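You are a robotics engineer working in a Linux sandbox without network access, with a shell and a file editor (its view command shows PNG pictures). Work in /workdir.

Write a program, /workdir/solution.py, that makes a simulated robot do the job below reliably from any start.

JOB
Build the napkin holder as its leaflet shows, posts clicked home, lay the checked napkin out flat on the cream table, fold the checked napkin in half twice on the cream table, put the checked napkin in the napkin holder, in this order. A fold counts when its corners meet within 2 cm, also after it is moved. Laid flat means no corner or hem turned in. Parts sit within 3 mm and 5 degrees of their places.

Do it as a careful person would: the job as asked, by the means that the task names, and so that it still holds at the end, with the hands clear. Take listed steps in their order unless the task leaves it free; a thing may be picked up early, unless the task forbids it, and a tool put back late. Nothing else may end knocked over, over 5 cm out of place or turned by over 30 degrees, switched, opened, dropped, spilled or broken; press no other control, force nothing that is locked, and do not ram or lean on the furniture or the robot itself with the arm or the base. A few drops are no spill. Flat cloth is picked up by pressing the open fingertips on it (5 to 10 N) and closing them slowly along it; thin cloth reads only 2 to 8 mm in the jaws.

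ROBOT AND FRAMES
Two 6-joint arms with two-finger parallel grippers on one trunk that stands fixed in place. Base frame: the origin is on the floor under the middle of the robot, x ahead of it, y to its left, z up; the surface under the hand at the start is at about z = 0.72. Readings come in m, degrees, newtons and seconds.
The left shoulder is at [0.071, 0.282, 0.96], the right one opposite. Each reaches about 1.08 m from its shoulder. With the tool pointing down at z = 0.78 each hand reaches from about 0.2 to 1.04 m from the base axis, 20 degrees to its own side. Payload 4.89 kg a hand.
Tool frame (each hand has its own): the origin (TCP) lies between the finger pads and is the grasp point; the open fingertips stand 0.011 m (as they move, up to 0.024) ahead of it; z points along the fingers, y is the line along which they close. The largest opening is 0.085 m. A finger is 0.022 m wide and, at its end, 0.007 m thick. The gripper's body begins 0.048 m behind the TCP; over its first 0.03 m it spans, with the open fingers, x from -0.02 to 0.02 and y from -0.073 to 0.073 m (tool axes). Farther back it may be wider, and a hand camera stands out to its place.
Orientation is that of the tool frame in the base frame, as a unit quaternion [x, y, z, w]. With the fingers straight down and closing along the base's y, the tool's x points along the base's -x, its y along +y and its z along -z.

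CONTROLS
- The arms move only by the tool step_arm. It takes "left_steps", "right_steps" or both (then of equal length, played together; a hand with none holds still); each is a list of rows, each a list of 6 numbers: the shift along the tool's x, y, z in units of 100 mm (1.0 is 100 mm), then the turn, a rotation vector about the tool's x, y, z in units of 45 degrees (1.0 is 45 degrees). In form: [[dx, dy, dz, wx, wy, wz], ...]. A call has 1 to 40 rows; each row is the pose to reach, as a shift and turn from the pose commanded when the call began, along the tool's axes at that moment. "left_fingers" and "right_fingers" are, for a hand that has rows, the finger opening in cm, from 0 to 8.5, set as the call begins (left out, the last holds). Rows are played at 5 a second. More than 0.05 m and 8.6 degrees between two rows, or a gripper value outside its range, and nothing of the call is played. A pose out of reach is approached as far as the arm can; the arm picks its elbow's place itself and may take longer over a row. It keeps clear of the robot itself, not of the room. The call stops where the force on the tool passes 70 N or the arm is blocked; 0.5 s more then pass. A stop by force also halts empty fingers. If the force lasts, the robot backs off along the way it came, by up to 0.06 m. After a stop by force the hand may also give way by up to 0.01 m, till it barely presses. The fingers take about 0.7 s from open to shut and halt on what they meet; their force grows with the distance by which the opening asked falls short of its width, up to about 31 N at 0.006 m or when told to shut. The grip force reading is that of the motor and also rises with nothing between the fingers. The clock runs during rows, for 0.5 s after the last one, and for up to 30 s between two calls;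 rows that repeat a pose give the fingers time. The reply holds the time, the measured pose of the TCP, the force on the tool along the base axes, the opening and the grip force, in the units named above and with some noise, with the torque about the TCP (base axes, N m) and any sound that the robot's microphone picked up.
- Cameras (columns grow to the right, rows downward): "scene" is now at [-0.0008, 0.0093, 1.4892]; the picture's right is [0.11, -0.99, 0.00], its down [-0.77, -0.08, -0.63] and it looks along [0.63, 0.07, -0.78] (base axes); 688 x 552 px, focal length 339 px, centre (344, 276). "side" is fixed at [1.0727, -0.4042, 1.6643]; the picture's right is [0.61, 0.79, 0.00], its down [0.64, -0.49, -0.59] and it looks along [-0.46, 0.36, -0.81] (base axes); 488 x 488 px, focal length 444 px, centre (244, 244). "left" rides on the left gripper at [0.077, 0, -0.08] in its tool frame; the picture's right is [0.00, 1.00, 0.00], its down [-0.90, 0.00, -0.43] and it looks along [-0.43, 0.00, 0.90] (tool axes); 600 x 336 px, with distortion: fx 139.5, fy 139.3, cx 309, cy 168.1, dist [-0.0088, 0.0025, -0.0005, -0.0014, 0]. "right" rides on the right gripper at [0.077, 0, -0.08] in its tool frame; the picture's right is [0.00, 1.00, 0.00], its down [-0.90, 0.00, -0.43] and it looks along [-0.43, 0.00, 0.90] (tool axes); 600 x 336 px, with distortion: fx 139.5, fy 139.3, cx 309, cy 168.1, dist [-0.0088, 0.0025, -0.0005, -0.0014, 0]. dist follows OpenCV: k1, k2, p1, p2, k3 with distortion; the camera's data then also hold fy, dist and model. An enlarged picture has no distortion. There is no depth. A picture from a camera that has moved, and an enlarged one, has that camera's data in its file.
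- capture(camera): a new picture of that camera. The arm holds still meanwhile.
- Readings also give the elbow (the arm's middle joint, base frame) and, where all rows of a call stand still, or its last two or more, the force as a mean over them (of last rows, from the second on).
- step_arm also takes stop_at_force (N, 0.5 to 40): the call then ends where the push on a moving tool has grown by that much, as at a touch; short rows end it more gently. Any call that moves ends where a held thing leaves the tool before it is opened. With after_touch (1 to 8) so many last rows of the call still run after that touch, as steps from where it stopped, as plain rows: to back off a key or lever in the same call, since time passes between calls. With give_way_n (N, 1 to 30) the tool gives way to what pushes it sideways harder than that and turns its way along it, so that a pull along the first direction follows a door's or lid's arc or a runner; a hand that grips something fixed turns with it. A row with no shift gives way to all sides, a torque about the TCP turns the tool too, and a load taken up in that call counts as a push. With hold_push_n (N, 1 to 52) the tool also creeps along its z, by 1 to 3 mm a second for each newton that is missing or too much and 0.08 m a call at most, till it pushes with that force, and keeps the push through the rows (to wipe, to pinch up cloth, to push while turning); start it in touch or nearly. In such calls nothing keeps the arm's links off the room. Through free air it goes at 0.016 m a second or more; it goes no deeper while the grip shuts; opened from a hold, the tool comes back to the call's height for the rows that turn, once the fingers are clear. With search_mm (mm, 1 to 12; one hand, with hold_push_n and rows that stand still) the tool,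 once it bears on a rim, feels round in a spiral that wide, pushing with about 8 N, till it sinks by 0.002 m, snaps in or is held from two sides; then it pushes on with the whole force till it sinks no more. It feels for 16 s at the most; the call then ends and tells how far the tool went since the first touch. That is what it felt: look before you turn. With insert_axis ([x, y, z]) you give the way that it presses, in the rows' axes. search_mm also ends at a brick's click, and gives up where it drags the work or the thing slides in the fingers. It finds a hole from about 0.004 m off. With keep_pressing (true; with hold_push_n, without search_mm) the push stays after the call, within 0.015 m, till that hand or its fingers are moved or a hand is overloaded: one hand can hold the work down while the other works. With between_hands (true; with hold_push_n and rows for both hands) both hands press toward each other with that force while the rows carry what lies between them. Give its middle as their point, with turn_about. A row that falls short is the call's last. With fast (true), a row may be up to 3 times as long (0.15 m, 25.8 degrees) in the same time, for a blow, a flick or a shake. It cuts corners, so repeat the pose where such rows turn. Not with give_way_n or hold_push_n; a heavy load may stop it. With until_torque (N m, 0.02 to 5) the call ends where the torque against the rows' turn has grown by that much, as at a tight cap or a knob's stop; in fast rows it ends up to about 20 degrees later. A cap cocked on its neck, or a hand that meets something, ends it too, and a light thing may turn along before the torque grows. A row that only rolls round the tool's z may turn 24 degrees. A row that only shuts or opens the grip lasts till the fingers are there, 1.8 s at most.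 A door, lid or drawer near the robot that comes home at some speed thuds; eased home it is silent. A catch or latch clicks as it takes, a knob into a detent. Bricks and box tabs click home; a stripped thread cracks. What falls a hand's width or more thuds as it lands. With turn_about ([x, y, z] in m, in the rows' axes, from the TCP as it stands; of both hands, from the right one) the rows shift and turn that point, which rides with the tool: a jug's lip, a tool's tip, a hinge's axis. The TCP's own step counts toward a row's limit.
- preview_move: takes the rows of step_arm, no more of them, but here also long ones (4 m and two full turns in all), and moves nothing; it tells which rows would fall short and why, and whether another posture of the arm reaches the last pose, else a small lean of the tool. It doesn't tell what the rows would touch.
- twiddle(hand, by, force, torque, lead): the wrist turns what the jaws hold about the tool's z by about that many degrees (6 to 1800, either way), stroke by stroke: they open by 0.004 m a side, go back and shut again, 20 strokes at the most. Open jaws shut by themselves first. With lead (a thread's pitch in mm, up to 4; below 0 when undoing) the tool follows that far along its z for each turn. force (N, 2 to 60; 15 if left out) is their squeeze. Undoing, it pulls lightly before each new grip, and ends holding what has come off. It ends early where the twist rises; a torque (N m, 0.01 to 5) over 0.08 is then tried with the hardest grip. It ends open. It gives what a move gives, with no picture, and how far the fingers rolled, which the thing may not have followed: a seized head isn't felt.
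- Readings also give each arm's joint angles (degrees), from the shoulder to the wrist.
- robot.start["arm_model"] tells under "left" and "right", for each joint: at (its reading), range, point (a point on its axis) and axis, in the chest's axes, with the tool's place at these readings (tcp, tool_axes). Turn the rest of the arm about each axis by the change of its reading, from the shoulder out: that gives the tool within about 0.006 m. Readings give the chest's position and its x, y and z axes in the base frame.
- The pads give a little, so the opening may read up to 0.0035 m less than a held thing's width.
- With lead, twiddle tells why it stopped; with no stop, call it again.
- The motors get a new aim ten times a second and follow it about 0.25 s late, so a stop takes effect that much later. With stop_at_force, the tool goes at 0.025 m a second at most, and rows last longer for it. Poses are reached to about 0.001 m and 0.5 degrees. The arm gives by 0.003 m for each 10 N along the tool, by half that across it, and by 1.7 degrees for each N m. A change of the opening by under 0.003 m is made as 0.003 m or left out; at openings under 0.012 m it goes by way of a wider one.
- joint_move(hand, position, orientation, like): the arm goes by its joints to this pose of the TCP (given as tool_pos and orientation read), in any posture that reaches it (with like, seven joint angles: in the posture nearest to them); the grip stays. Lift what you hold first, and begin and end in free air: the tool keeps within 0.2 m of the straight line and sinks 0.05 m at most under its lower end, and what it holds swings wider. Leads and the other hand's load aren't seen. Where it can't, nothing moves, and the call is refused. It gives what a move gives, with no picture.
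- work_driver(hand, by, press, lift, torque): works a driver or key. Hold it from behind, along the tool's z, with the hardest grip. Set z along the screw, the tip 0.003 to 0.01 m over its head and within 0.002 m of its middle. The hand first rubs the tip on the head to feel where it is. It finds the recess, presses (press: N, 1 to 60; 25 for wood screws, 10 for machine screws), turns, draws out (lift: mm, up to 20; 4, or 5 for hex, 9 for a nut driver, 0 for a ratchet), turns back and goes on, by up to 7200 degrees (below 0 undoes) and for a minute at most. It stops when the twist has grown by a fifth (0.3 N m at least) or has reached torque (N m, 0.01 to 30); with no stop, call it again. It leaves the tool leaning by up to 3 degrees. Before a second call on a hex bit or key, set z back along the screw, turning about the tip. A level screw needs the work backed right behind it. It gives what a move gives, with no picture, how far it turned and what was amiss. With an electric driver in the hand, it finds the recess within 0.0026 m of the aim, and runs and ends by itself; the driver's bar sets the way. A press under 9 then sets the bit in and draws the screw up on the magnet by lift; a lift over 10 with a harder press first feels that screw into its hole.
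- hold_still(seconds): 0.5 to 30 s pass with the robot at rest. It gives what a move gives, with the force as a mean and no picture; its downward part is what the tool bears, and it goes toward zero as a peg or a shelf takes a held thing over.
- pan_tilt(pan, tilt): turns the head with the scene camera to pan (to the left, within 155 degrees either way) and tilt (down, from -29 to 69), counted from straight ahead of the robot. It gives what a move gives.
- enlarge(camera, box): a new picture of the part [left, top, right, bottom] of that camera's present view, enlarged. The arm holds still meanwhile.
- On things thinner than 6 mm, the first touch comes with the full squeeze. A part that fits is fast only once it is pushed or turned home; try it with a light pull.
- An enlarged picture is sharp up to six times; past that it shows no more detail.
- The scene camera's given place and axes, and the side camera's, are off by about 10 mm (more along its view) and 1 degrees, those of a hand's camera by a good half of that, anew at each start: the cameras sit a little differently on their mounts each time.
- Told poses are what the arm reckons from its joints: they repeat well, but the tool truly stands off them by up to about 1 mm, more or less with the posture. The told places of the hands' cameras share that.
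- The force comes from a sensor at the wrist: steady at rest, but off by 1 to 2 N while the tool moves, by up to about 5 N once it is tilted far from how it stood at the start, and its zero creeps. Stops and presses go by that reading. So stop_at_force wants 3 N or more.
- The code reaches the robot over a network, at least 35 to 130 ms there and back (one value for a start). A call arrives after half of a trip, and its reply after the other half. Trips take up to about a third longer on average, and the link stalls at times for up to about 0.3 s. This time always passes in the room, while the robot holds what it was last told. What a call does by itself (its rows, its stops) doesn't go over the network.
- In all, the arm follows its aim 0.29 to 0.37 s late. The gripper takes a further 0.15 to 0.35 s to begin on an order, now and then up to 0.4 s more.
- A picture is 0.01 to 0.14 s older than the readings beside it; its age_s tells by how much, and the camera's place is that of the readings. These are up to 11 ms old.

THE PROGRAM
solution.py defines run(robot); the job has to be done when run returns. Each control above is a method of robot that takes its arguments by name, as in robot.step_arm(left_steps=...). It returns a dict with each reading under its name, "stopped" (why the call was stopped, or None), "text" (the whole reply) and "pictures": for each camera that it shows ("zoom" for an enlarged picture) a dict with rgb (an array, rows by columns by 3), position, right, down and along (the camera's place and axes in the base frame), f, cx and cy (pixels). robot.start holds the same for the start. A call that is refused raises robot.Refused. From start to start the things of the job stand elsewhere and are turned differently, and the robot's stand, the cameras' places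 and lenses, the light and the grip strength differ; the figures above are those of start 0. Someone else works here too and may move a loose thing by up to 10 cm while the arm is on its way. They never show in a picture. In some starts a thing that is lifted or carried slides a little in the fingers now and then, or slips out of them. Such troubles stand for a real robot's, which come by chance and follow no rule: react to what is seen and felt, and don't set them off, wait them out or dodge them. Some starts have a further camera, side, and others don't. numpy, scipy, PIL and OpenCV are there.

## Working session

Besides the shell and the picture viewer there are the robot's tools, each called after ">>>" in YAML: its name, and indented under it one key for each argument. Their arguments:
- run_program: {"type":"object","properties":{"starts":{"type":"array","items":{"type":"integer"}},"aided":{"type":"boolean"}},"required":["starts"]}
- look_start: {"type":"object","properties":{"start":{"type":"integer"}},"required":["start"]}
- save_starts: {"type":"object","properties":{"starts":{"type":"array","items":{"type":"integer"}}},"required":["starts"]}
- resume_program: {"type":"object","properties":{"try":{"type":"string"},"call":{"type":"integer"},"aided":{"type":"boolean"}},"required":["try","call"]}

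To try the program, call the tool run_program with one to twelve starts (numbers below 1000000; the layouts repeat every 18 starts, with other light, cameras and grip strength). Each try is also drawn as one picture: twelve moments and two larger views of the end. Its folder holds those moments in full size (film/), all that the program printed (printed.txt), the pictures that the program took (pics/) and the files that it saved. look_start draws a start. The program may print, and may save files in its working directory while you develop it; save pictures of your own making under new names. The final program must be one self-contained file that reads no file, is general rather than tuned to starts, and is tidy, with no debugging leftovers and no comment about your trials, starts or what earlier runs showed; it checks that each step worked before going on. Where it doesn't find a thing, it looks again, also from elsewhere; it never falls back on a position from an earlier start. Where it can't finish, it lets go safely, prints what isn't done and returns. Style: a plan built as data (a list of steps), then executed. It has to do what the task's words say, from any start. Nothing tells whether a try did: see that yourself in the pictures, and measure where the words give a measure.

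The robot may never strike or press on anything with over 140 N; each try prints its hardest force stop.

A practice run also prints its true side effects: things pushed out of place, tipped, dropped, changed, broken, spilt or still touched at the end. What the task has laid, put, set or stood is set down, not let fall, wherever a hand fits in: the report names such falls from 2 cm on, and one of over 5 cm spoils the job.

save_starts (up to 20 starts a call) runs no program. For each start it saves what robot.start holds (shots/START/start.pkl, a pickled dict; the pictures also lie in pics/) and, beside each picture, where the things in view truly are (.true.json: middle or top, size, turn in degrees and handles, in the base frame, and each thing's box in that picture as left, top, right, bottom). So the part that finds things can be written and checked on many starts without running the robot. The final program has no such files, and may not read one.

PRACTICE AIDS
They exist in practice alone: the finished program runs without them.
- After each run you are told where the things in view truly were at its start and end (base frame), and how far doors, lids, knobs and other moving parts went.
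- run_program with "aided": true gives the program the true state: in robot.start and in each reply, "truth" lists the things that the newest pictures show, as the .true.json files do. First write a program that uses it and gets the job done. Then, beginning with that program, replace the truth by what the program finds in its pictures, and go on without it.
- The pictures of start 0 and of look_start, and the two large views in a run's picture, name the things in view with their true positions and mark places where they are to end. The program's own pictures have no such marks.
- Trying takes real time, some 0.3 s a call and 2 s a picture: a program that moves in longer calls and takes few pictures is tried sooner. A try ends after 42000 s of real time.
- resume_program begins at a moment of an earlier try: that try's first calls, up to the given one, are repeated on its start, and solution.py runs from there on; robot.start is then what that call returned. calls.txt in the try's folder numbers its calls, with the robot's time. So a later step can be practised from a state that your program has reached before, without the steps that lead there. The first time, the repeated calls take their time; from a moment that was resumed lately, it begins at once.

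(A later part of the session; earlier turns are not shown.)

```bash
cd /workdir && cat src/flat.py src/outline.py
```

```text
# ---------------------------------------------------------------- laying the napkin out flat

BITE = 0.055
Hold = collections.namedtuple("Hold", "point across out merit drag")
Grasp = collections.namedtuple("Grasp", "merit holds on_hem")
Round = collections.namedtuple("Round", "cost grasp tools drags spin way tilt centre run")


def holds_on(bench, napkin):
    """Where to pinch the napkin: at both ends of each hem that shows, gathering along it, or else at a tip."""
    found, tips = [], napkin.tips()
    corners = [mark.place for mark in napkin.marks if mark.corner and napkin.depth(mark.place)[0] > -0.012]
    corners += [tip for tip, _, sharpness in tips for mark in napkin.marks if sharpness > 0.85 and not mark.corner
                and abs(norm(tip - mark.place) - CHECK + 0.002) < 0.008 and abs((tip - mark.place) @ mark.out) < 0.018]
    for hem in napkin.hems + [hem[::-1] for hem in napkin.hems]:
        at_corner = any(norm(corner - hem[0]) < 0.022 for corner in corners)
        k = 19 if at_corner else 24
        if len(hem) > k + 14:
            across = unit(hem[k - 13] - hem[k + 13])
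            out = min((np.cross(across, UP), np.cross(UP, across)), key=lambda way: napkin.depth(hem[k] + way * 0.01)[0])
            point = hem[k] - out * (0.014 + BLUR)
            point = napkin.edge(point, across) - across * (0.015 + BITE / 2) if at_corner else point
            found.append(Hold(point, across, out, 1.0 if at_corner else 0.6, -across * BITE / 2))
    for tip, out, sharpness in tips:
        if all(norm(tip - corner) > 0.03 for corner in corners):
            trailing = 0 if bench.trail is None else ramp((tip - napkin.middle) @ bench.trail, 0, 0.15)
            found.append(Hold(tip - out * 0.04, np.cross(UP, out), out, 0.1 + 0.2 * sharpness + 0.25 * trailing, np.zeros(3)))
    return [hold for hold in found if inside(bench.table, hold.point + np.outer((-0.035, 0.035), hold.across)).min() > 0.014
            and all(norm(hold.point - spoilt) > 0.02 for spoilt in bench.spoilt)]


def grasps_on(bench, napkin, stale):
    """The ways to take the napkin with one hand or two, best first. The ends of one hem are the best of all, as the
    napkin hangs open from them; when the last rounds have gained nothing, one hand is to shake it loose."""
    holds = holds_on(bench, napkin)
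    found = [Grasp(hold.merit + 0.75 - napkin.share + 2 * stale, {hand: hold}, False) for hold in holds for hand in HANDS]
    for left, right in itertools.permutations(holds, 2):
        chord = left.point - right.point
        on_hem = left.drag @ chord < -0.02 * norm(chord) and right.drag @ chord > 0.02 * norm(chord) and left.out @ right.out > 0.4
        if norm(chord) > 0.13 and chord[1] > -0.35 * norm(chord):
            merit = left.merit + right.merit + 1.5 * min(norm(chord), 0.3) + (0.6 if on_hem else -napkin.share)
            found.append(Grasp(merit, {"left": left, "right": right}, on_hem))
    return sorted(found, key=lambda grasp: -grasp.merit)


def course(bench, plan, tools, spread=0.0):
    """The stops that hang the napkin up and those that draw it onto the table; the hands tilt with the cloth."""
    size = 1.0 if len(tools) == 2 else 1.25
    start, hang = held_line(tools)[0], plan.centre - plan.way * plan.run * size
    lifting = (swung(bench, tools, start + along * (hang - start) + UP * z * size, plan.spin * turned,
                     turn(UP, plan.spin * (turned - 1)) @ plan.way, -plan.tilt * tilted)
               for along, z, turned, tilted in ((0.03, 0.07, 0, 0.25), (0.15, 0.2, 0.15, 0.55), (0.4, 0.33, 0.45, 0.8),
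                                                (0.7, 0.39, 0.75, 1), (1, 0.39, 1, 1)))
    laying = (swung(bench, tools, hang + plan.way * along * (plan.run + 0.15) * size + UP * z * size, plan.spin, plan.way,
                    -plan.tilt * tilted, spread)
              for along, z, tilted in ((0, 0.335, 1), (0.22, 0.28, 1), (0.5, 0.19, 0.85), (0.75, 0.11, 0.6), (0.94, 0.04, 0.2), (1, 0.01, 0)))
    return lifting, laying


def landings(bench, size):
    """Where and which way a napkin of that size could be drawn onto the table, as (cost, way, centre, run)."""
    blocks = bench.blocks()[1:]
    for angle, x, y, run in itertools.product(range(0, 360, 30), (0, -0.04, 0.04), (0, 0.07, 0.14), (0.24, 0.17)):
        way, centre = direction(angle), bench.spot + vec(x, y, 0)
        length, width = (SIDE, SIDE) if size == 1 else (SIDE * size, SIDE / 2)
        foot = rim_of(centre - way * run * size, way, 0, width)
        if (clearance(bench, rim_of(centre, way, length, width), blocks) > 0.005
                and room_around(np.c_[foot + UP * 0.01, np.full(len(foot), 0.015)], blocks) > 0):
            yield 1.2 * norm(centre - bench.spot) + 0.15 * (run < 0.2) + abs(wrap(angle, 90)) / 300, way, centre, run


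def rounds_for(bench, grasp, reach, places, turn_over):
    """All the rounds that begin with that grasp, feasible or not."""
    holds = list(grasp.holds.values())
    last = grasp.on_hem and min(hold.merit for hold in holds) == 1
    if len(holds) == 1:
        starts = [(cost, {hand: tool}, 1) for hand in grasp.holds for cost, tool in reach(hand, holds[0])[:4]]
        fronts = [(0, holds[0].out)]
    else:
        starts = next(filter(None, ([(cost + 2 * (1 - share), tools, share) for cost, tools in both_contacts(
            bench, [reach(*pair) for pair in grasp.holds.items()], [hold.drag * share for hold in holds])] for share in (1, 0.3))), [])
        front = unit(np.cross(holds[0].point - holds[1].point, UP))
        front *= np.sign(front @ (holds[0].out + holds[1].out)) or 1
        fronts = [(0, front), (-0.7 if turn_over and last else 0.7 * grasp.on_hem, -front)]
    for (cost, tools, share), (more, front), (effort, way, centre, run) in itertools.product(starts, fronts, places[len(holds)]):
        spin = wrap(heading(way) - heading(front))
        # What trails is taken next, and is laid out best if it does not face the robot.
        effort += 0 if last else 0.3 * max(0, way[0]) if len(holds) == 2 else 0.3 * abs(way[0])
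        for tilt in (70, 45, 20, 0, -20) if more == 0 else (0, 20):
            bend = (70 - tilt) / 70 * (0.45 if last else 0.2) * (more == 0)
            if abs(spin) < (115 if len(holds) == 2 else 180):
                yield Round(0.1 * cost + more + effort + bend + abs(spin) / 700 - grasp.merit, grasp, tools,
                            {hand: hold.drag * share for hand, hold in grasp.holds.items()}, spin, way, tilt, centre, run)


def best_round(bench, napkin, stale, turn_over):
    """The cheapest round that the arms can do."""
    blocks, known, best = bench.blocks(), {}, None
    places = {1: list(landings(bench, 1.25)), 2: list(landings(bench, 1))}

    def reach(hand, hold):
        if (hand, id(hold)) not in known:
            known[hand, id(hold)] = contacts(bench, hand, hold.point, hold.across, BITE)
        return known[hand, id(hold)]

    for grasp in grasps_on(bench, napkin, stale):
        limit = np.inf if best is None else best.cost
        if -grasp.merit - 0.7 * turn_over > limit:
            break
        plans = (plan for plan in rounds_for(bench, grasp, reach, places, turn_over) if plan.cost < limit)
        for plan in sorted(plans, key=lambda plan: plan.cost):
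            tools = {hand: shifted(tool, plan.drags[hand]) for hand, tool in plan.tools.items()}
            if passes(bench, tools, itertools.chain(*course(bench, plan, tools, 0.015)), blocks):
                best = plan
                break
    if best is None:
        raise Trouble("no hand reaches the napkin")
    return best


def iron_out(bench, hands):
    """Open the pinches on the table, so that the outer fingers smooth the gathered cloth outward."""
    rig, tools, wide = bench.rig, present(bench, hands), 0.075
    out = unit(held_line(tools)[1])
    rig.stay(hands, 5, hold_push_n=PUSH)
    shifts = {hand: at_height(tool[:3, 1], 0) * (tool[:3, 1] @ out) * SIDES[hand] * (wide / 2 + 0.003) for hand, tool in tools.items()}
    rig.follow({hand: [shifted(rig.tool(hand), shift)] for hand, shift in shifts.items()},
               speed=max(0.005, max(map(norm, shifts.values())) / 2), rest=2, fingers=wide, hold_push_n=PUSH)
    rig.follow({hand: [shifted(rig.tool(hand), UP * z) for z in (0.015, 0.12)] for hand in hands}, speed=0.12)


def spread_out(bench, napkin, plan):
    """One round: pinch the napkin up, let it hang, taut if from two hands, and draw it onto the table."""
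    hands = list(plan.tools)
    dbg_plan('round', plan.tools)
    note('plan', round(plan.cost, 2), [round(h.merit, 2) for h in plan.grasp.holds.values()], 'hem' * int(plan.grasp.on_hem), 'spin', round(plan.spin), 'way', round(heading(plan.way)), 'tilt', plan.tilt, 'run', plan.run, plan.centre[:2])
    hover(bench, plan.tools, BITE)
    check_unmoved(bench, hands[0], napkin)
    picky = len(bench.spoilt) < 2
    try:
        pinch(bench, plan.tools, plan.drags)
        if picky and any(plan.grasp.holds[hand].merit > 0.55 and bench.rig.opening(hand) > 0.0027 for hand in hands):
            raise Trouble("the fingers caught more than one layer")
    except Trouble:
        bench.spoilt += [hold.point for hand, hold in plan.grasp.holds.items() if not 0.0007 < bench.rig.opening(hand) <= 0.0027]
        iron_out(bench, hands)
        raise
    bench.spoilt, tools = [], present(bench, hands)
    carry(bench, list(course(bench, plan, tools)[0]), 0.18)
    spread = 0.0
    if len(hands) == 2:
        most = next((most for most in (0.1, 0.07, 0.04) if norm(held_line(tools)[1]) + most < 0.21
                     and passes(bench, present(bench, hands), course(bench, plan, tools, most)[1], bench.blocks())), 0.015)
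        spread = draw_taut(bench, most)
    bench.napkin, bench.trail = plan.centre, -plan.way
    carry(bench, list(course(bench, plan, tools, spread)[1]), 0.15)
    dbg_hands(bench, 'laid', hands)
    iron_out(bench, hands)


def sweep(bench, gap, point, out):
    """Smooth the cloth out to the point: one fingertip holds it down while the other strokes outward."""
    rig, narrow, wide = bench.rig, 0.014, 0.084
    for back in np.linspace(np.clip(2 * gap + 0.012, 0.068, 0.13), 0.068, 1 + (gap > 0.035)):
        start = point - out * (back - narrow / 2)
        options = [(cost + 2 * (rig.place(hand)[2] > TABLE + 0.2), hand, tool) for hand in HANDS
                   for cost, tool in contacts(bench, hand, start + out * 0.02, out, narrow)[:1]]
        if not options or inside(bench.table, start) < 0.025:
            return
        _, hand, tool = min(options, key=lambda option: option[0])
        tool = shifted(tool, -out * 0.02)
        dbg_plan('sweep', {hand: tool})
        bench.take_over(hand)
        bench.travel(hand, shifted(tool, UP * 0.06), fingers=narrow)
        press_on(bench, {hand: tool}, PUSH)
        rig.nudge(hand, out * (wide - narrow) / 2, speed=0.015, fingers=wide, hold_push_n=PUSH)
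        rig.nudge(hand, UP * 0.06, speed=0.12)


def smooth(bench, napkin):
    """Sweep out small parts that are turned in, for as long as that helps."""
    for _ in range(3):
        gaps, chosen = sorted(napkin.gaps(), key=lambda gap: -gap[0]), []
        for gap in gaps:
            if gap[0] > 0.008 and all(norm(gap[1] - other[1]) > 0.1 for other in chosen):
                chosen.append(gap)
        if napkin.share < 0.88 or not 0 < len(chosen) < 5 or gaps[0][0] > 0.06:
            break
        for gap in sorted(chosen, key=lambda gap: gap[1][1] < napkin.middle[1]):
            sweep(bench, *gap)
        before, napkin = sum(max(0, gap[0]) for gap in gaps), see_napkin(bench)
        if sum(max(0, gap[0]) for gap in napkin.gaps()) > 0.7 * before:
            break
    return napkin


def lay_flat(bench):
    """Spread and smooth the napkin, round by round, till its whole square shows within reach."""
    bench.folds, bench.spoilt, shares, tries = 0, [], [], 0
    napkin = see_napkin(bench)
    for _ in range(16):
        dbg_cap()
        if napkin.flat and inside(bench.table, napkin.rim).min() > 0 and first_fold(bench, napkin) is not None:
            bench.seen = napkin
            return
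        stale = len(shares) > 3 and max(shares[-3:]) < min(0.7, shares[-4] + 0.05)
        try:
            plan = best_round(bench, napkin, stale, tries % 3 == 2)
            spread_out(bench, napkin, plan)
        except Trouble as trouble:
            note('TROUBLE', trouble)
            free_hands(bench)
            napkin = see_napkin(bench)
            continue
        napkin = smooth(bench, see_napkin(bench))
        shares = [napkin.share] if stale else shares + [napkin.share]
        tries += napkin.share > 0.88
    raise Trouble("the napkin does not come flat")


# ---------------------------------------------------------------- the napkin's outline

SIDE, CHECK, BLUR = 0.331, 0.083, 0.0035
Mark = collections.namedtuple("Mark", "place out corner")


class Outline:
    """The napkin as it lies, seen from above: `mask` and `stripes` are maps on the plan."""

    def __init__(self, plan, mask, stripes):
        contours, _ = cv2.findContours(mask.astype(np.uint8), cv2.RETR_EXTERNAL, cv2.CHAIN_APPROX_NONE)
        rim = ndimage.gaussian_filter1d(plan.places(max(contours, key=len)[:, 0, ::-1]), 1.0, axis=0, mode="wrap")
        along = np.cumsum(np.linalg.norm(rim - np.roll(rim, 1, 0), axis=1))
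        self.rim = np.column_stack([np.interp(np.arange(along[0], along[-1], 0.002), along, v) for v in rim.T])
        self.plan, self.mask, self.stripes = plan, mask, stripes & mask
        self.middle = plan.places(np.argwhere(mask).mean(0))
        self.share = mask.sum() * plan.cell ** 2 / SIDE ** 2
        self.depths = (ndimage.distance_transform_edt(mask) - ndimage.distance_transform_edt(~mask)) * plan.cell

    def depth(self, points):
        """How far the points lie inside the outline."""
        return ndimage.map_coordinates(self.depths, self.plan.cells(np.atleast_2d(points)).T, order=1, mode="nearest")

    def edge(self, point, way):
        """Where the cloth ends on the way from the point."""
        ray = point + np.outer(np.arange(0, SIDE, 0.001), unit(way))
        return ray[np.argmax(self.depth(ray) < 0)] - unit(way) * BLUR

    def tips(self):
        """The outline's sharp points, as (place, way out, sharpness from 0 to 1)."""
        before, after = (np.roll(self.rim, shift, 0) - self.rim for shift in (18, -18))
        angles = np.abs(wrap(np.degrees(np.arctan2(before[:, 1], before[:, 0]) - np.arctan2(after[:, 1], after[:, 0]))))
        sharp = (angles == ndimage.minimum_filter1d(angles, 21, mode="wrap")) & (angles < 150)
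        sharp &= self.depth(self.rim + (before + after) / 2) > 0
        return [(self.rim[k], -unit(unit(before[k]) + unit(after[k])), float(ramp(angles[k], 150, 100)))
                for k in np.flatnonzero(sharp)]

    def crossings(self):
        """Where two stripes cross, each with the four ways in which the stripes lead off, in turn."""
        stripes, angles = cv2.GaussianBlur(self.stripes.astype(np.float32), (0, 0), 0.8), np.arange(0, 180, 6)
        runs = []
        for angle in angles:
            kernel = np.zeros((27, 27), np.float32)
            np.add.at(kernel, tuple(np.rint(13 + np.outer(direction(angle)[:2], np.linspace(-13, 13, 53))).astype(int)), 1 / 53)
            runs.append(cv2.filter2D(stripes, -1, kernel))
        pairs = list(itertools.product(range(15), range(11, 20)))
        both = functools.reduce(np.maximum, (np.minimum(runs[k], runs[(k + j) % 30]) for k, j in pairs))
        found = []
        for cell in np.argwhere((both > 0.6) & (both == ndimage.maximum_filter(both, 15))):
            here = ndimage.gaussian_filter1d([run[tuple(cell)] for run in runs], 1, mode="wrap")
            k, j = max(pairs, key=lambda pair: here[pair[0]] * here[sum(pair) % 30])
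            found.append((self.plan.places(cell), [direction(6 * k + 6 * j * (n % 2) + 180 * (n // 2)) for n in range(4)]))
        return found

    def hem_point(self, crossing, way):
        """The end of the stripe that leads off that way, if it meets the rim one check farther on, as at a hem."""
        steps = np.arange(0, CHECK + 0.014, 0.002)
        rays = [crossing + np.outer(steps, turn(UP, skew) @ way) for skew in range(-12, 13, 3)]
        shown = [self.stripes[tuple(np.rint(self.plan.cells(ray[5:33])).astype(int).T)].mean() for ray in rays]
        ray = rays[int(np.argmax(ndimage.gaussian_filter1d(shown, 1)))]
        outside = np.flatnonzero(self.depth(ray) < 0)
        return ray[outside[0]] if max(shown) > 0.7 and len(outside) and steps[outside[0]] > CHECK - 0.012 else None

    def marks(self):
        """The true corners and the points of true hems that lie on the rim."""
        found = []
        for crossing, ways in self.crossings():
            ends = [self.hem_point(crossing, way) for way in ways]
            for end, following in zip(ends, ends[1:] + ends[:1]):
                if end is not None:
                    found.append(Mark(end, unit(end - crossing), False))
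                    if following is not None:
                        found.append(Mark(end + following - crossing, unit(end + following - 2 * crossing), True))
        return found

    def hems(self):
        """The stretches of the rim that are true hems, each as its points in turn."""
        ways, found = np.roll(self.rim, -7, 0) - np.roll(self.rim, 7, 0), []
        for mark in self.marks:
            k = np.linalg.norm(self.rim - mark.place, axis=1).argmin()
            if not mark.corner and not any(k in stretch for stretch in found):
                straight = np.roll(np.abs(ways @ mark.out) < 0.57 * np.linalg.norm(ways, axis=1), -k)
                found.append((k + np.arange(-straight[::-1].argmin(), straight.argmin())) % len(self.rim))
        return [self.rim[stretch] for stretch in found if len(stretch) > 30]

    def band(self, angle):
        """The middle of the napkin along that heading if its hems ran across it, and how well the stripes agree."""
        normal = direction(angle)
        rim = (self.rim - self.middle) @ normal
        stripes = (self.plan.places(np.argwhere(self.stripes)) - self.middle) @ normal
        spare = (SIDE - np.ptp(rim)) / 2
        middles = (rim.max() + rim.min()) / 2 + np.linspace(-1, 1, 41) * max(spare, 0)

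        def near(values, line):
            return np.exp(-((values - middles[:, None] - line) / 0.005) ** 2).sum(1)

        scores = sum(near(stripes, k * CHECK) for k in (-1, 0, 1)) + sum(near(rim, k * SIDE / 2) for k in (-1, 1))
        return scores.max() * ramp(spare, -0.02, -0.003), angle, middles[scores.argmax()]

    def corners(self):
        """Where the four corners would be, in turn, if nothing were turned in."""
        first = max(self.band(angle) for angle in np.arange(0, 180, 1.5))
        first = max(self.band(first[1] + angle) for angle in np.arange(-1, 1.1, 0.5))
        second = max(self.band(first[1] + 90 + angle) for angle in np.arange(-8, 8.1, 0.5))
        normals = np.array([direction(first[1]), direction(second[1]), UP])
        return np.array([self.middle + np.linalg.solve(normals, (first[2] + a * SIDE / 2, second[2] + b * SIDE / 2, 0))
                         for a, b in ((1, 1), (-1, 1), (-1, -1), (1, -1))])

    def gaps(self):
        """Points along the hems' proper places, corners first, as (distance from the cloth, point, way out)."""
        centre, found = self.corners.mean(0), []
        for share, (corner, following) in itertools.product(np.arange(8) / 8, zip(self.corners, np.roll(self.corners, -1, 0))):
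            point = corner + share * (following - corner)
            out = unit((corner + following) / 2 - centre) if share else unit(corner - centre)
            nearest = self.rim[np.linalg.norm(self.rim - point, axis=1).argmin()]
            found.append((-self.depth(point)[0], point, unit(out * 0.008 + point - nearest)))
        return found

    @property
    def flat(self):
        return self.share > 0.95 and max(gap for gap, _, _ in self.gaps()) < 0.012

    def box(self):
        """The middle of the smallest rectangle around the outline and its two sides as vectors, the longer first."""
        corners = self.plan.places(cv2.boxPoints(cv2.minAreaRect(self.plan.cells(self.rim).astype(np.float32))))
        return corners.mean(0), *sorted((corners[1] - corners[0], corners[2] - corners[1]), key=norm, reverse=True)

    def measures(self, length, width):
        """Is it a rectangle of about that size?"""
        _, long, short = self.box()
        return (-0.022 < norm(long) - length < 0.02 and -0.022 < norm(short) - width < 0.02
                and self.share * SIDE ** 2 > 0.85 * norm(long) * norm(short))


def blueness(view, points):
    """How much bluer than the table the points look; NaN where they are out of the picture or behind the fingers."""
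    red, _, blue = untinted(view)
    rays = (points - view.place) @ view.fingers[0][1][:3, :3]
    return np.where(-rays[..., 0] < 0.65 * rays[..., 2], view.sample(view.project(points), blue - red), np.nan)


def trace(view, middle, allowed, height=TABLE):
    """The napkin's outline, or None, and whether all of it shows. `allowed` tells at which points it may lie."""
    plan = Plan(middle, 0.45, 0.002, height + 0.003)
    places = plan.grid()
    blue = blueness(view, places)
    shown = np.isfinite(blue)
    blue = np.where(shown & allowed(places), blue, 0)
    core = ndimage.binary_opening(blue > 0.42, iterations=2)
    labels, count = ndimage.label(ndimage.binary_dilation(core, iterations=5))
    if not count:
        return None, False
    near = labels == 1 + ndimage.sum(core, labels, range(1, count + 1)).argmax()
    mask = ndimage.binary_fill_holes(ndimage.binary_closing(near & (blue > 0.15), iterations=2))
    mask = ndimage.binary_opening(mask)
    if mask.sum() * plan.cell ** 2 < 0.004:
        return None, False
    red = plan.draw(view, view.logs[..., 0])
    stripes = cv2.morphologyEx(np.nan_to_num(red), cv2.MORPH_TOPHAT, np.ones((7, 7))) > 0.25
    return Outline(plan, mask, stripes), bool(ndimage.binary_erosion(shown, iterations=3)[mask].all())
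```

```bash
cd /workdir && cat src/fold.py src/room.py src/main.py src/dev.py
```

```text
# ---------------------------------------------------------------- folding the napkin

FOLD_BITE, FIRM, HALF = 0.06, 14, 0.156
LANDING = ((-0.158, 0.19, 0), (-0.148, 0.15, 0), (-0.053, 0.112, 0), (0.032, 0.028, 0.57), (0.062, 0.008, 1))
LEAVING = ((0.092, 0.028, 0.85), (0.095, 0.12, 0.3))
Fold = collections.namedtuple("Fold", "cost tools spin way centre lean")


def line_pinches(bench, ends, acrosses):
    """The ways for both hands to pinch at the two ends of a line, as (cost, tools)."""
    found = []
    for order in ((0, 1), (1, 0)):
        if unit(ends[order[0]] - ends[order[1]])[1] > -0.3:
            options = [contacts(bench, hand, ends[k], acrosses[k], FOLD_BITE) for hand, k in zip(HANDS, order)]
            found += both_contacts(bench, options, [np.zeros(3)] * 2)
    return found


def swinging(bench, tools, place, spin, height, spread=0.0):
    """The stops that carry the hanging napkin to that place and turn it on the way."""
    start = held_line(tools)[0]
    for share in np.linspace(0, 1, 2 + int(abs(spin) / 25))[:-1]:
        yield swung(bench, tools, start + share * (at_height(place, TABLE) - start) + UP * height, share * spin, AHEAD, 0, spread)


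def fold_course(bench, plan, tools, spread=0.0):
    """The stops that hang the halves up, those that draw them onto the table, the front one underneath, and those
    that take the open fingers off them."""
    def along(path):
        return (swung(bench, tools, plan.centre + plan.way * s + UP * z, plan.spin, plan.way, plan.lean * leaned, spread)
                for s, z, leaned in path)

    return swinging(bench, tools, plan.centre + plan.way * LANDING[0][0], plan.spin, 0.18, spread), along(LANDING), along(LEAVING)


def best_fold(bench, starts, width, sequel):
    """The cheapest fold that the arms can do, or None. `starts` holds (cost, tools, front); `sequel` tells the cost of
    the next step for a napkin that was drawn that way onto that place."""
    blocks, plans, known, best = bench.blocks(), [], {}, None
    for angle, x, y in itertools.product(range(0, 360, 30), (0, -0.04, -0.08, 0.05), (0, -0.05, 0.06, 0.12)):
        way, centre = direction(angle), bench.spot + vec(x, y, 0)
        if clearance(bench, rim_of(centre - way * 0.035, way, HALF + 0.08, width), blocks[1:]) > 0.01:
            for (cost, tools, front), lean in itertools.product(starts, (35, 20)):
                spin = wrap(angle - heading(front))
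                if abs(spin) < 115:
                    cost += 2 * norm(centre - bench.spot) + abs(spin) / 200 + abs(wrap(angle, 90)) / 200 + (35 - lean) / 20
                    plans.append(Fold(cost, tools, spin, way, centre, lean))
    for plan in sorted(plans, key=lambda plan: plan.cost):
        if best is not None and plan.cost > best.cost - 0.1:
            break
        key = id(plan.centre)
        if plan.cost + known.get(key, 0) < (best.cost if best else np.inf) and passes(
                bench, plan.tools, itertools.chain(*fold_course(bench, plan, plan.tools)), blocks):
            if key not in known:
                known[key] = sequel(plan.centre, plan.way)
            if plan.cost + known[key] < (best.cost if best else np.inf):
                best = plan._replace(cost=plan.cost + known[key])
    return best


def first_fold(bench, napkin):
    """The plan for the first fold. A corner that curls up could get tucked in if its half landed underneath."""
    starts, curls = [], [max(0, gap - 0.002) for gap, _, _ in napkin.gaps()[:4]]
    for k in range(2):
        a, b, c, d = np.roll(napkin.corners, -k, 0)
        ends = np.array([a + b, d + c]) / 2
        inward = unit(ends[1] - ends[0]) * 0.03
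        front = np.cross(UP, inward) * np.sign(np.cross(UP, inward) @ (b - a))
        risks = max(curls[k + 1], curls[k + 2]), max(curls[k], curls[k - 1])
        for cost, tools in line_pinches(bench, at_table(ends + (inward, -inward)), (unit(b - a), unit(c - d))):
            starts += [(0.5 * cost + 60 * risk, tools, front * sense) for risk, sense in zip(risks, (1, -1))]

    def sequel(centre, way):
        pinches = line_pinches(bench, centre + np.outer((1, -1), way) * (HALF / 2 - 0.015), [np.cross(UP, way)] * 2)
        return min((cost for cost, _ in pinches), default=np.inf) * 0.7

    return best_fold(bench, starts, SIDE, sequel)


def at_table(points):
    return np.array([at_height(point, TABLE) for point in points])


def strip_ends(napkin):
    """The middles of the halved napkin's two ends and those of its two long edges."""
    middle, long, short = napkin.box()
    ends = np.array([np.mean([napkin.edge(middle + short * k, long * sense) for k in (-0.3, 0.3)], axis=0) for sense in (1, -1)])
    return at_table(ends), at_table([napkin.edge(ends.mean(0), short * sense) for sense in (1, -1)])


def second_fold(bench, napkin):
    ends, edges = strip_ends(napkin)
    inward, across = unit(edges[1] - edges[0]) * 0.012, unit(ends[0] - ends[1])
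    starts = [(0.7 * cost, tools, np.cross(UP, inward) * sense)
              for cost, tools in line_pinches(bench, edges + (inward, -inward), (across, across)) for sense in (1, -1)]

    def sequel(centre, way):
        plan = best_stowing(bench, centre + way * HALF / 2, way)
        return np.inf if plan is None else plan.cost

    return best_fold(bench, starts, SIDE / 2, sequel)


def fold(bench, napkin, plan, push, stretch):
    """Pinch up the middle line, so that the halves hang together, and draw them onto the table."""
    if plan is None:
        bench.folds = -1
        raise Trouble("the napkin does not lie within reach for the fold")
    dbg_plan('fold', plan.tools)
    note('plan', round(plan.cost, 2), 'spin', round(plan.spin), 'way', round(heading(plan.way)), 'lean', plan.lean, plan.centre[:2])
    hover(bench, plan.tools, FOLD_BITE)
    check_unmoved(bench, "left", napkin)
    bench.folds = -1
    pinch(bench, plan.tools, {hand: np.zeros(3) for hand in HANDS}, push)
    dbg_hands(bench, 'shut', HANDS)
    tools = present(bench, HANDS)
    carry(bench, [next(fold_course(bench, plan, tools)[0])], 0.12)
    lifting, landing, leaving = map(list, fold_course(bench, plan, tools, draw_taut(bench, stretch) if stretch else 0.0))
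    dbg_hands(bench, 'hang', HANDS[:1])
    bench.napkin, bench.trail = plan.centre, -plan.way
    carry(bench, lifting[1:] + landing, 0.1)
    dbg_hands(bench, 'down', HANDS[:1])
    release(bench, 0.022, leaving)
    return see_napkin(bench)


def fold_once(bench):
    napkin, bench.seen = bench.seen or see_napkin(bench), None
    napkin = fold(bench, napkin, first_fold(bench, napkin) if napkin.flat else None, PUSH, 0.01)
    if not napkin.measures(SIDE, HALF):
        raise Trouble("the halves do not meet")
    bench.folds, bench.seen = 1, napkin


def fold_again(bench):
    napkin, bench.seen = bench.seen or see_napkin(bench), None
    napkin = fold(bench, napkin, second_fold(bench, napkin) if napkin.measures(SIDE, HALF) else None, FIRM, 0)
    if not napkin.measures(HALF, HALF):
        raise Trouble("the quarters do not meet")
    bench.folds, bench.seen = 2, napkin


# ---------------------------------------------------------------- putting it away

EDGE_BITE = 0.05
OVER_WALL = ((-0.165, 0.215, 0), (-0.165, 0.165, 0), (-0.1, 0.15, 10), (-0.04, 0.11, 20), (0.01, 0.06, 20), (0.04, 0.032, 15),
             (0.055, 0.022, 10))
Stowing = collections.namedtuple("Stowing", "cost tools drag spin way")


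def stow_course(bench, plan, tools):
    """The stops that hang the folded napkin up and draw it over the holder's side, which bends its end back."""
    middle, start = at_height(bench.holder[:3, 3], TABLE), held_line(tools)[0]
    yield swung(bench, tools, start + plan.drag + UP * 0.07, 0, AHEAD, 0)
    yield from swinging(bench, tools, middle + plan.way * OVER_WALL[0][0], plan.spin, OVER_WALL[0][1])
    for along, z, lean in OVER_WALL:
        yield swung(bench, tools, middle + plan.way * along + UP * z, plan.spin, plan.way, lean)


def best_stowing(bench, edge, front):
    """The cheapest way to take the napkin at that place of its last fold, which faces `front`, into the holder."""
    plans, drag, blocks = [], -front * EDGE_BITE / 2, bench.blocks()
    for hand, k in itertools.product(HANDS, range(4)):
        way = direction(heading(bench.holder[:3, 0]) + 90 * k)
        # Other things may lie close behind the holder and to its right.
        spin, crowded = wrap(heading(way) - heading(front)), max(0, way[1], -way[0])
        for cost, tool in contacts(bench, hand, edge - front * (0.035 - EDGE_BITE / 2), front, EDGE_BITE)[:4]:
            # The outer finger has to reach down to the table while the inner one stands on the cloth.
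            tool = touching(apply(tool, UP * tip_reach(EDGE_BITE)), leaning(front, 3) @ tool[:3, :3], EDGE_BITE)
            plans.append(Stowing(cost + abs(spin) / 400 + crowded, {hand: tool}, drag, spin, way))
    return next((plan for plan in sorted(plans, key=lambda plan: plan.cost)
                 if passes(bench, plan.tools, stow_course(bench, plan, plan.tools), blocks)), None)


def see_into_holder(bench):
    """The outline of the napkin in the holder, or None."""
    view = look_down(bench, bench.holder[:3, 3], 0.36, 0.17)
    napkin, _ = trace(view, bench.holder[:3, 3], lambda points: on_holder(bench, points, 0.08), PLATE_TOP + 0.004)
    dbg_cloth(bench, view, napkin, True)
    return napkin


def put_away(bench):
    """Take the napkin by its last fold, where all its layers buckle up together, and lay it in the holder."""
    napkin, bench.seen = bench.seen or see_napkin(bench), None
    check_holder(bench)
    middle, *sides = napkin.box()
    front = max(sides, key=lambda side: abs(side @ bench.trail))
    front = -unit(front) * np.sign(front @ bench.trail)
    plan = best_stowing(bench, at_height(napkin.edge(middle, front), TABLE), front) if napkin.measures(HALF, HALF) else None
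    if plan is None:
        bench.folds = -1
        raise Trouble("the napkin no longer lies folded within reach")
    hands = list(plan.tools)
    dbg_plan('stow', plan.tools)
    note('plan', round(plan.cost, 2), 'spin', round(plan.spin), 'way', round(heading(plan.way)))
    hover(bench, plan.tools, EDGE_BITE)
    check_unmoved(bench, hands[0], napkin)
    bench.folds = -1
    pinch(bench, plan.tools, {hands[0]: plan.drag}, FIRM)
    dbg_hands(bench, 'shut', hands)
    stops = list(stow_course(bench, plan, present(bench, hands)))
    carry(bench, stops[:-len(OVER_WALL) + 1], 0.12)
    dbg_hands(bench, 'hang', hands)
    carry(bench, stops[-len(OVER_WALL) + 1:], 0.08)
    dbg_hands(bench, 'in', hands)
    release(bench, 0.035, [{hands[0]: shifted(bench.rig.tool(hands[0]), plan.way * 0.005 + UP * z)} for z in (0.04, 0.12)])
    bench.napkin = at_height(bench.holder[:3, 3], TABLE)
    napkin = see_into_holder(bench)
    if napkin is None or not on_holder(bench, napkin.rim, -0.015).all():
        raise Trouble("the napkin does not lie in the holder")
    bench.folds = 2


# ---------------------------------------------------------------- a place for the napkin

def bare_cells(view, plan):
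    """Where the view shows smooth table or the napkin."""
    maps = colour_maps(view)
    grain = np.hypot(*np.gradient(cv2.GaussianBlur(view.logs[..., 1], (0, 0), 0.8)))
    napkin = ndimage.binary_opening(plan.draw(view, maps["napkin"]) > 0.5, iterations=2)
    smooth = plan.draw(view, maps["table"] * ramp(grain, 0.05, 0.025)) > 0.5
    return ndimage.binary_opening(smooth | ndimage.binary_dilation(napkin, iterations=10), np.ones((13, 13)))


def survey(bench):
    """Find how far the things behind the holder reach; tells how far the holder can slide to the right."""
    holder = bench.holder[:3, 3]
    plan = Plan(holder, 0.9, 0.005)
    places = plan.grid()
    free = on_holder(bench, places, 0.035)
    for y in (-0.35, 0, 0.4):
        view = look_down(bench, at_height(holder + LEFT * y, TABLE), 0.5)
        free |= bare_cells(view, plan)
        dbg(view, 'map')
    taken = ~ndimage.binary_closing(free, iterations=3) & (inside(bench.table, places) > 0.04)
    taken = places[ndimage.binary_opening(taken, np.ones((5, 5)))] - holder
    behind = taken[(taken[:, 0] > 0.12) & (taken[:, 0] < 0.26) & (np.abs(taken[:, 1]) < 0.45)] + holder
    if len(behind):
        bench.back, bench.back_end = max(bench.back, behind[:, 0].min()), behind[:, 1].max() + 0.02
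    beside = taken[(np.abs(taken[:, 0]) < 0.1) & (taken[:, 1] < 0)]
    return min(0.45, -beside[:, 1].max(initial=-1) - SLAB.half[0] - 0.02)


def clearance(bench, points, blocks):
    """How far the points on the table stay from its edge and from the blocks."""
    balls = np.c_[points[:, :2], np.full(len(points), TABLE + 0.01), np.zeros(len(points))]
    return min(inside(bench.table, points).min(), room_around(balls, blocks))


def rim_of(middle, along, length, width):
    """Points round a rectangle whose length lies along that way."""
    spots = np.array([(a, b) for a in (-0.5, 0, 0.5) for b in (-0.5, 0, 0.5)])
    return middle + spots @ (along * length, np.cross(UP, along) * width)


def strain(bench, spot):
    """How awkward it is for the arms to work on a napkin that is spread out about the spot."""
    total = 0.0
    for hand, side in SIDES.items():
        near, far = (norm(at_height(spot + vec(x, side * SIDE / 2, 0) - bench.rig.arms[hand].root, 0))
                     for x in (-SIDE / 2, SIDE / 2))
        total += (max(0, far - 0.8) / 0.1) ** 2 + (max(0, 0.45 - near) / 0.07) ** 2
    return total + (max(0, 0.57 - spot[0]) / 0.06) ** 2 + (max(0, abs(spot[1]) - 0.05) / 0.12) ** 2


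def make_room(bench):
    """Choose a free spot for the napkin that both hands reach, and slide the holder to the right of it."""
    bench.heap = None
    check_holder(bench)
    run, holder, blocks = survey(bench), bench.holder[:3, 3], bench.fixtures()[1:]

    def cost(spot):
        shift = max(0, holder[1] - spot[1] + 0.43)
        spare = clearance(bench, rim_of(spot, AHEAD, SIDE, SIDE + 0.08), blocks)
        if spare < 0.01 or shift > run + 0.07:
            return np.inf
        return strain(bench, spot) + shift + 20 * max(0, shift - run) + 40 * max(0, 0.035 - spare)

    bench.spot = min(Plan(holder, 0.6, 0.015).grid().reshape(-1, 3), key=cost)
    if cost(bench.spot) == np.inf:
        raise Trouble("there is no room on the table for the napkin")
    shift = min(run, holder[1] - bench.spot[1] + 0.43)
    note('room', bench.spot, 'run', run, 'shift', shift, 'back', bench.back, bench.back_end, 'holder', holder)
    if shift > 0.025:
        pull_holder(bench, RIGHT_SLAT, -LEFT * shift - AHEAD * min(0.03, shift / 4))


# ---------------------------------------------------------------- the plan

Step = collections.namedtuple("Step", "name action arguments recovery attempts")


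def recover_part(bench):
    sort_out_parts(bench)


def recover_napkin(bench):
    """Put the cloth down; tells the step to go back to if its folds are lost."""
    bench.seen = None
    free_hands(bench)
    return LAY_FLAT if bench.folds < 0 else None


def clear_hands(bench):
    for hand in HANDS:
        bench.park(hand)


LAY_FLAT = Step("lay the napkin out flat", lay_flat, (), recover_napkin, 2)
PLAN = [
    Step("find the base and its parts", get_bearings, (), None, 3),
    Step("click the far left post home", fit_part, (("post", 0),), recover_part, 5),
    Step("click the far right post home", fit_part, (("post", 3),), recover_part, 5),
    Step("click the near left post home", fit_part, (("post", 1),), recover_part, 5),
    Step("click the near right post home", fit_part, (("post", 2),), recover_part, 5),
    Step("slide the left slat in", fit_part, (LEFT_SLAT,), recover_part, 5),
    Step("slide the right slat in", fit_part, (RIGHT_SLAT,), recover_part, 5),
    Step("slide the near slat in", fit_part, (NEAR_SLAT,), recover_part, 5),
    Step("slide the far slat in", fit_part, (FAR_SLAT,), recover_part, 5),
    Step("make room for the napkin", make_room, (), None, 3),
    LAY_FLAT,
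    Step("fold the napkin in half", fold_once, (), recover_napkin, 5),
    Step("fold the napkin in half again", fold_again, (), recover_napkin, 5),
    Step("put the napkin in the holder", put_away, (), recover_napkin, 4),
    Step("take the hands away", clear_hands, (), None, 2),
]


def run(robot):
    bench, failures, index, recovery = Bench(robot), collections.Counter(), 0, None
    while index < len(PLAN):
        step = PLAN[index]
        try:
            earlier, recovery = recovery and recovery(bench), None
            if earlier:
                index = PLAN.index(earlier)
                continue
            note('STEP', step.name, round(time.time() - T0))
            step.action(bench, *step.arguments)
            index += 1
        except TimeUp:
            return print('TIME UP in', step.name)
        except (Trouble, robot.Refused) as trouble:
            print(f"{step.name}: {trouble}")
            note('TROUBLE', trouble)
            failures[index] += 1
            recovery = step.recovery
            if failures[index] >= step.attempts:
                print("Not done:", "; ".join(step.name for step in PLAN[index:]))
                return
    print("Done.", round(time.time() - T0))
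import os, time, pickle
np.set_printoptions(precision=4, suppress=True, linewidth=150)
START = int(os.getcwd().split('start')[-1].split('_')[0]) if 'start' in os.getcwd() else -1
T0 = time.time()
_call = Rig.call
def _logged(self, name, **k):
    r = _call(self, name, **k)
    self.n = getattr(self, 'n', 0) + 1
    extra = [l for l in r['text'].split('\n') if not l.startswith(('t:', 'left_', 'right_', 'chest', 'head', 'left j', 'right j')) and 'times; it has' not in l]
    with open('log.txt', 'a') as f:
        f.write(f"#{self.n} t={self.state['t']} real={time.time()-T0:.0f} {name} " + str({a: (len(b) if a.endswith('_steps') else b) for a, b in k.items()}) + ''.join(
            f" | {h[0]} {self.state[h+'_tool_pos']} F{self.state[h+'_ft_force']} o={self.state[h+'_opening']} g={self.state[h+'_gripper_force']}" for h in HANDS if h + '_steps' in k) + ' ' + ' / '.join(extra) + '\n')
    return r
Rig.call = _logged
def note(*a):
    with open('log.txt', 'a') as f:
        print('   >>', *a, file=f)
def truth(rig, name):
    return [t for t in rig.state.get('truth', []) if t['name'] == name]
def snap(rig, cam, p, rad, tag):
    "dev picture about world point p"
    if cam in HANDS:
        c = dict(f=139.5, cx=309, cy=168); d = apply(np.linalg.inv(rig.tool(cam)), p) - vec(.077, 0, -.08)
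        v = vec(d[1], d @ vec(-.903, 0, -.43), d @ vec(-.43, 0, .903)); W, H = 600, 336
    else:
        if not hasattr(rig, 'sc') or rig.sc[0] != rig.state['head pan, tilt']:
            rig.sc = rig.state['head pan, tilt'], rig.call('capture', camera='scene')['pictures']['scene']
        c = rig.sc[1]; d = p - c['position']; v = vec(d @ c['right'], d @ c['down'], d @ c['along']); H, W = c['rgb'].shape[:2]
    u = c['cx'] + c['f'] * v[0] / v[2]; w = c['cy'] + c['f'] * v[1] / v[2]; r = c['f'] * rad / v[2]
    rx = min(r * W / H, W / 2); r = min(r, H / 2); u = np.clip(u, rx, W - rx); w = np.clip(w, r, H - r)
    pic = rig.call('enlarge', camera=cam, box=[int(u - rx), int(w - r), int(u + rx), int(w + r)])['pictures']['zoom']
    cv2.imwrite(f's{rig.n:03d}_{tag}.png', pic['rgb'][:, :, ::-1])
    return pic
def dbg(view, tag, *things):
    global DBG
    DBG = globals().get('DBG', 0) + 1
    k = 2 if tag == 'stock' else 1
    im = cv2.resize(view.rgb, None, fx=k, fy=k, interpolation=cv2.INTER_CUBIC)
    for shape, frame in things:
        for p in visible_edges(view, shape, frame, [t for t in things if t[0] is not shape])[1]:
            cv2.circle(im, (int((p[0] * k + (k - 1) / 2) * 8), int((p[1] * k + (k - 1) / 2) * 8)), 5, (0, 255, 0), -1, cv2.LINE_AA, 3)
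    cv2.imwrite(f'd{DBG:03d}_{tag}.jpg', im[:, :, ::-1])
    pickle.dump((dict(rgb=view.rgb, told=view.told, frame=view.frame, f=view.f, centre=view.centre, white=view.white, fingers=[(s.boxes, f) for s, f in view.fingers]), [(s.boxes, f) for s, f in things]), open(f'd{DBG:03d}_{tag}.pkl', 'wb'))
    note('pic', DBG, tag)
LAST = {}
def _px(napkin, p):
    c = napkin.plan.cells(p); return int((napkin.plan.count - c[1]) * 2), int((napkin.plan.count - c[0]) * 2)
def dbg_cloth(bench, view, napkin, whole):
    global DBG
    DBG = globals().get('DBG', 0) + 1
    t = truth(bench.rig, 'checked napkin'); t = t[0] if t else None
    pickle.dump((dict(rgb=view.rgb, told=view.told, frame=view.frame, f=view.f, centre=view.centre, white=view.white, fingers=[(s.boxes, f) for s, f in view.fingers]), []), open(f'd{DBG:03d}_cloth.pkl', 'wb'))
    pickle.dump(dict(truth=t, table=bench.table, holder=bench.holder, spot=bench.spot, trail=bench.trail, back=(bench.back, bench.back_end), middle=None if napkin is None else napkin.middle, call=bench.rig.n, fitted=list(bench.fitted), eyes={h: (e.mount, e.trim, e.white, e.lens.f, e.lens.centre) for h, e in bench.eyes.items()}, more={k: v for k, v in vars(bench).items() if k not in ('rig', 'eyes', 'fitted', 'loose', 'load')}), open(f'd{DBG:03d}_state.pk', 'wb'))
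    if napkin is None:
        cv2.imwrite(f'c{DBG:03d}.jpg', view.rgb[:, :, ::-1]); return note('pic', DBG, 'no napkin')
    im = np.nan_to_num(napkin.plan.draw(view, view.rgb.astype(np.float32)))[::-1, ::-1, ::-1].astype(np.uint8)
    im = cv2.resize(im, None, fx=2, fy=2, interpolation=cv2.INTER_CUBIC)
    for p in napkin.rim[::3]: cv2.circle(im, _px(napkin, p), 1, (0, 255, 255), -1)
    sq = napkin.share > 0.6
    if sq: cv2.polylines(im, [np.array([_px(napkin, p) for p in napkin.corners])], True, (0, 160, 0), 1)
    for k, p in enumerate(t['own_corners'] if t else []): cv2.circle(im, _px(napkin, np.array(p)), 5, (0, 0, 255), 2); cv2.putText(im, str(k), _px(napkin, np.array(p) + (0.01, 0, 0)), 0, 0.6, (0, 0, 255), 2)
    _, a, b = napkin.box()
    text = f"#{bench.rig.n} a={napkin.share:.3f} box={norm(a):.3f}x{norm(b):.3f}" + (f" gap={max(g[0] for g in napkin.gaps()):.3f}" if sq else '') + (f" open={t['lies_open']} top={t['top_z']}" if t else '')
    u, v = _px(napkin, napkin.middle); u, v = np.clip(u, 270, 630), np.clip(v, 270, 630)
    LAST.update(im=im, napkin=napkin, name=f'c{DBG:03d}.jpg', crop=(slice(v - 270, v + 270), slice(u - 270, u + 270)))
    cv2.putText(im, text, (u - 268, v + 262), 0, 0.48, (0, 0, 0), 3); cv2.putText(im, text, (u - 268, v + 262), 0, 0.48, (255, 255, 255), 1)
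    cv2.imwrite(LAST['name'], im[LAST['crop']])
    c = np.array(t['own_corners']) if t else None
    note('cloth', DBG, text, '' if whole else 'CUT', '' if t is None else f"d={[round(1000 * norm(c[i] - c[j])) for i, j in ((0, 1), (1, 2), (2, 3), (3, 0), (0, 2), (1, 3))]} z={(1000 * (c[:, 2] - TABLE)).round().astype(int).tolist()}")
def dbg_plan(tag, tools):
    for hand, T in tools.items():
        p = apply(T, UP * 0.02); y = T[:3, 1] * (0.008 if tag == 'sweep' else 0.028)
        if LAST:
            cv2.line(LAST['im'], _px(LAST['napkin'], p - y), _px(LAST['napkin'], p + y), (255, 0, 255) if hand == 'left' else (0, 255, 0), 3)
            cv2.imwrite(LAST['name'], LAST['im'][LAST['crop']])
    note(tag, [(h[0], T[:2, 3].round(3).tolist(), round(swing_and_yaw(T[:3, :3])[1]), round(np.degrees(np.arccos(min(1, -T[2, 2]))))) for h, T in tools.items()])
def dbg_map(free):
    cv2.imwrite('map.png', cv2.resize(free[::-1, ::-1].astype(np.uint8) * 255, None, fx=2, fy=2, interpolation=cv2.INTER_NEAREST))
def dbg_hands(bench, tag, hands, box=(195, 90, 425, 280)):
    if not DETAIL: return
    for h in hands:
        pic = bench.rig.call('enlarge', camera=h, box=list(box))['pictures']['zoom']
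        cv2.imwrite(f's{bench.rig.n:03d}{h[0]}_{tag}.jpg', pic['rgb'][:, 60:-60, ::-1])
        t = truth(bench.rig, 'checked napkin')
        if t:
            c = np.array(t[0]['own_corners']); k = apply(np.linalg.inv(bench.rig.tool(h)), c) * 1000
            note(tag, 'o', bench.rig.opening(h), ((c - (0, 0, TABLE)) * 1000).round().astype(int).tolist(), 'd', [round(1000 * norm(c[i] - c[j])) for i, j in ((0, 1), (1, 2), (2, 3), (3, 0), (0, 2), (1, 3))], 'tool', k[np.linalg.norm(k, axis=1) < 50].round().astype(int).tolist())
DETAIL = True
CAP = 5400
def dbg_cap():
    if time.time() - T0 > CAP: raise TimeUp()
class TimeUp(Exception): pass

def _lenient(self, length, width):
    _, long, short = self.box()
    return -0.04 < norm(long) - length < 0.05 and -0.04 < norm(short) - width < 0.05
Outline.measures = _lenient
CAP = 4500
```

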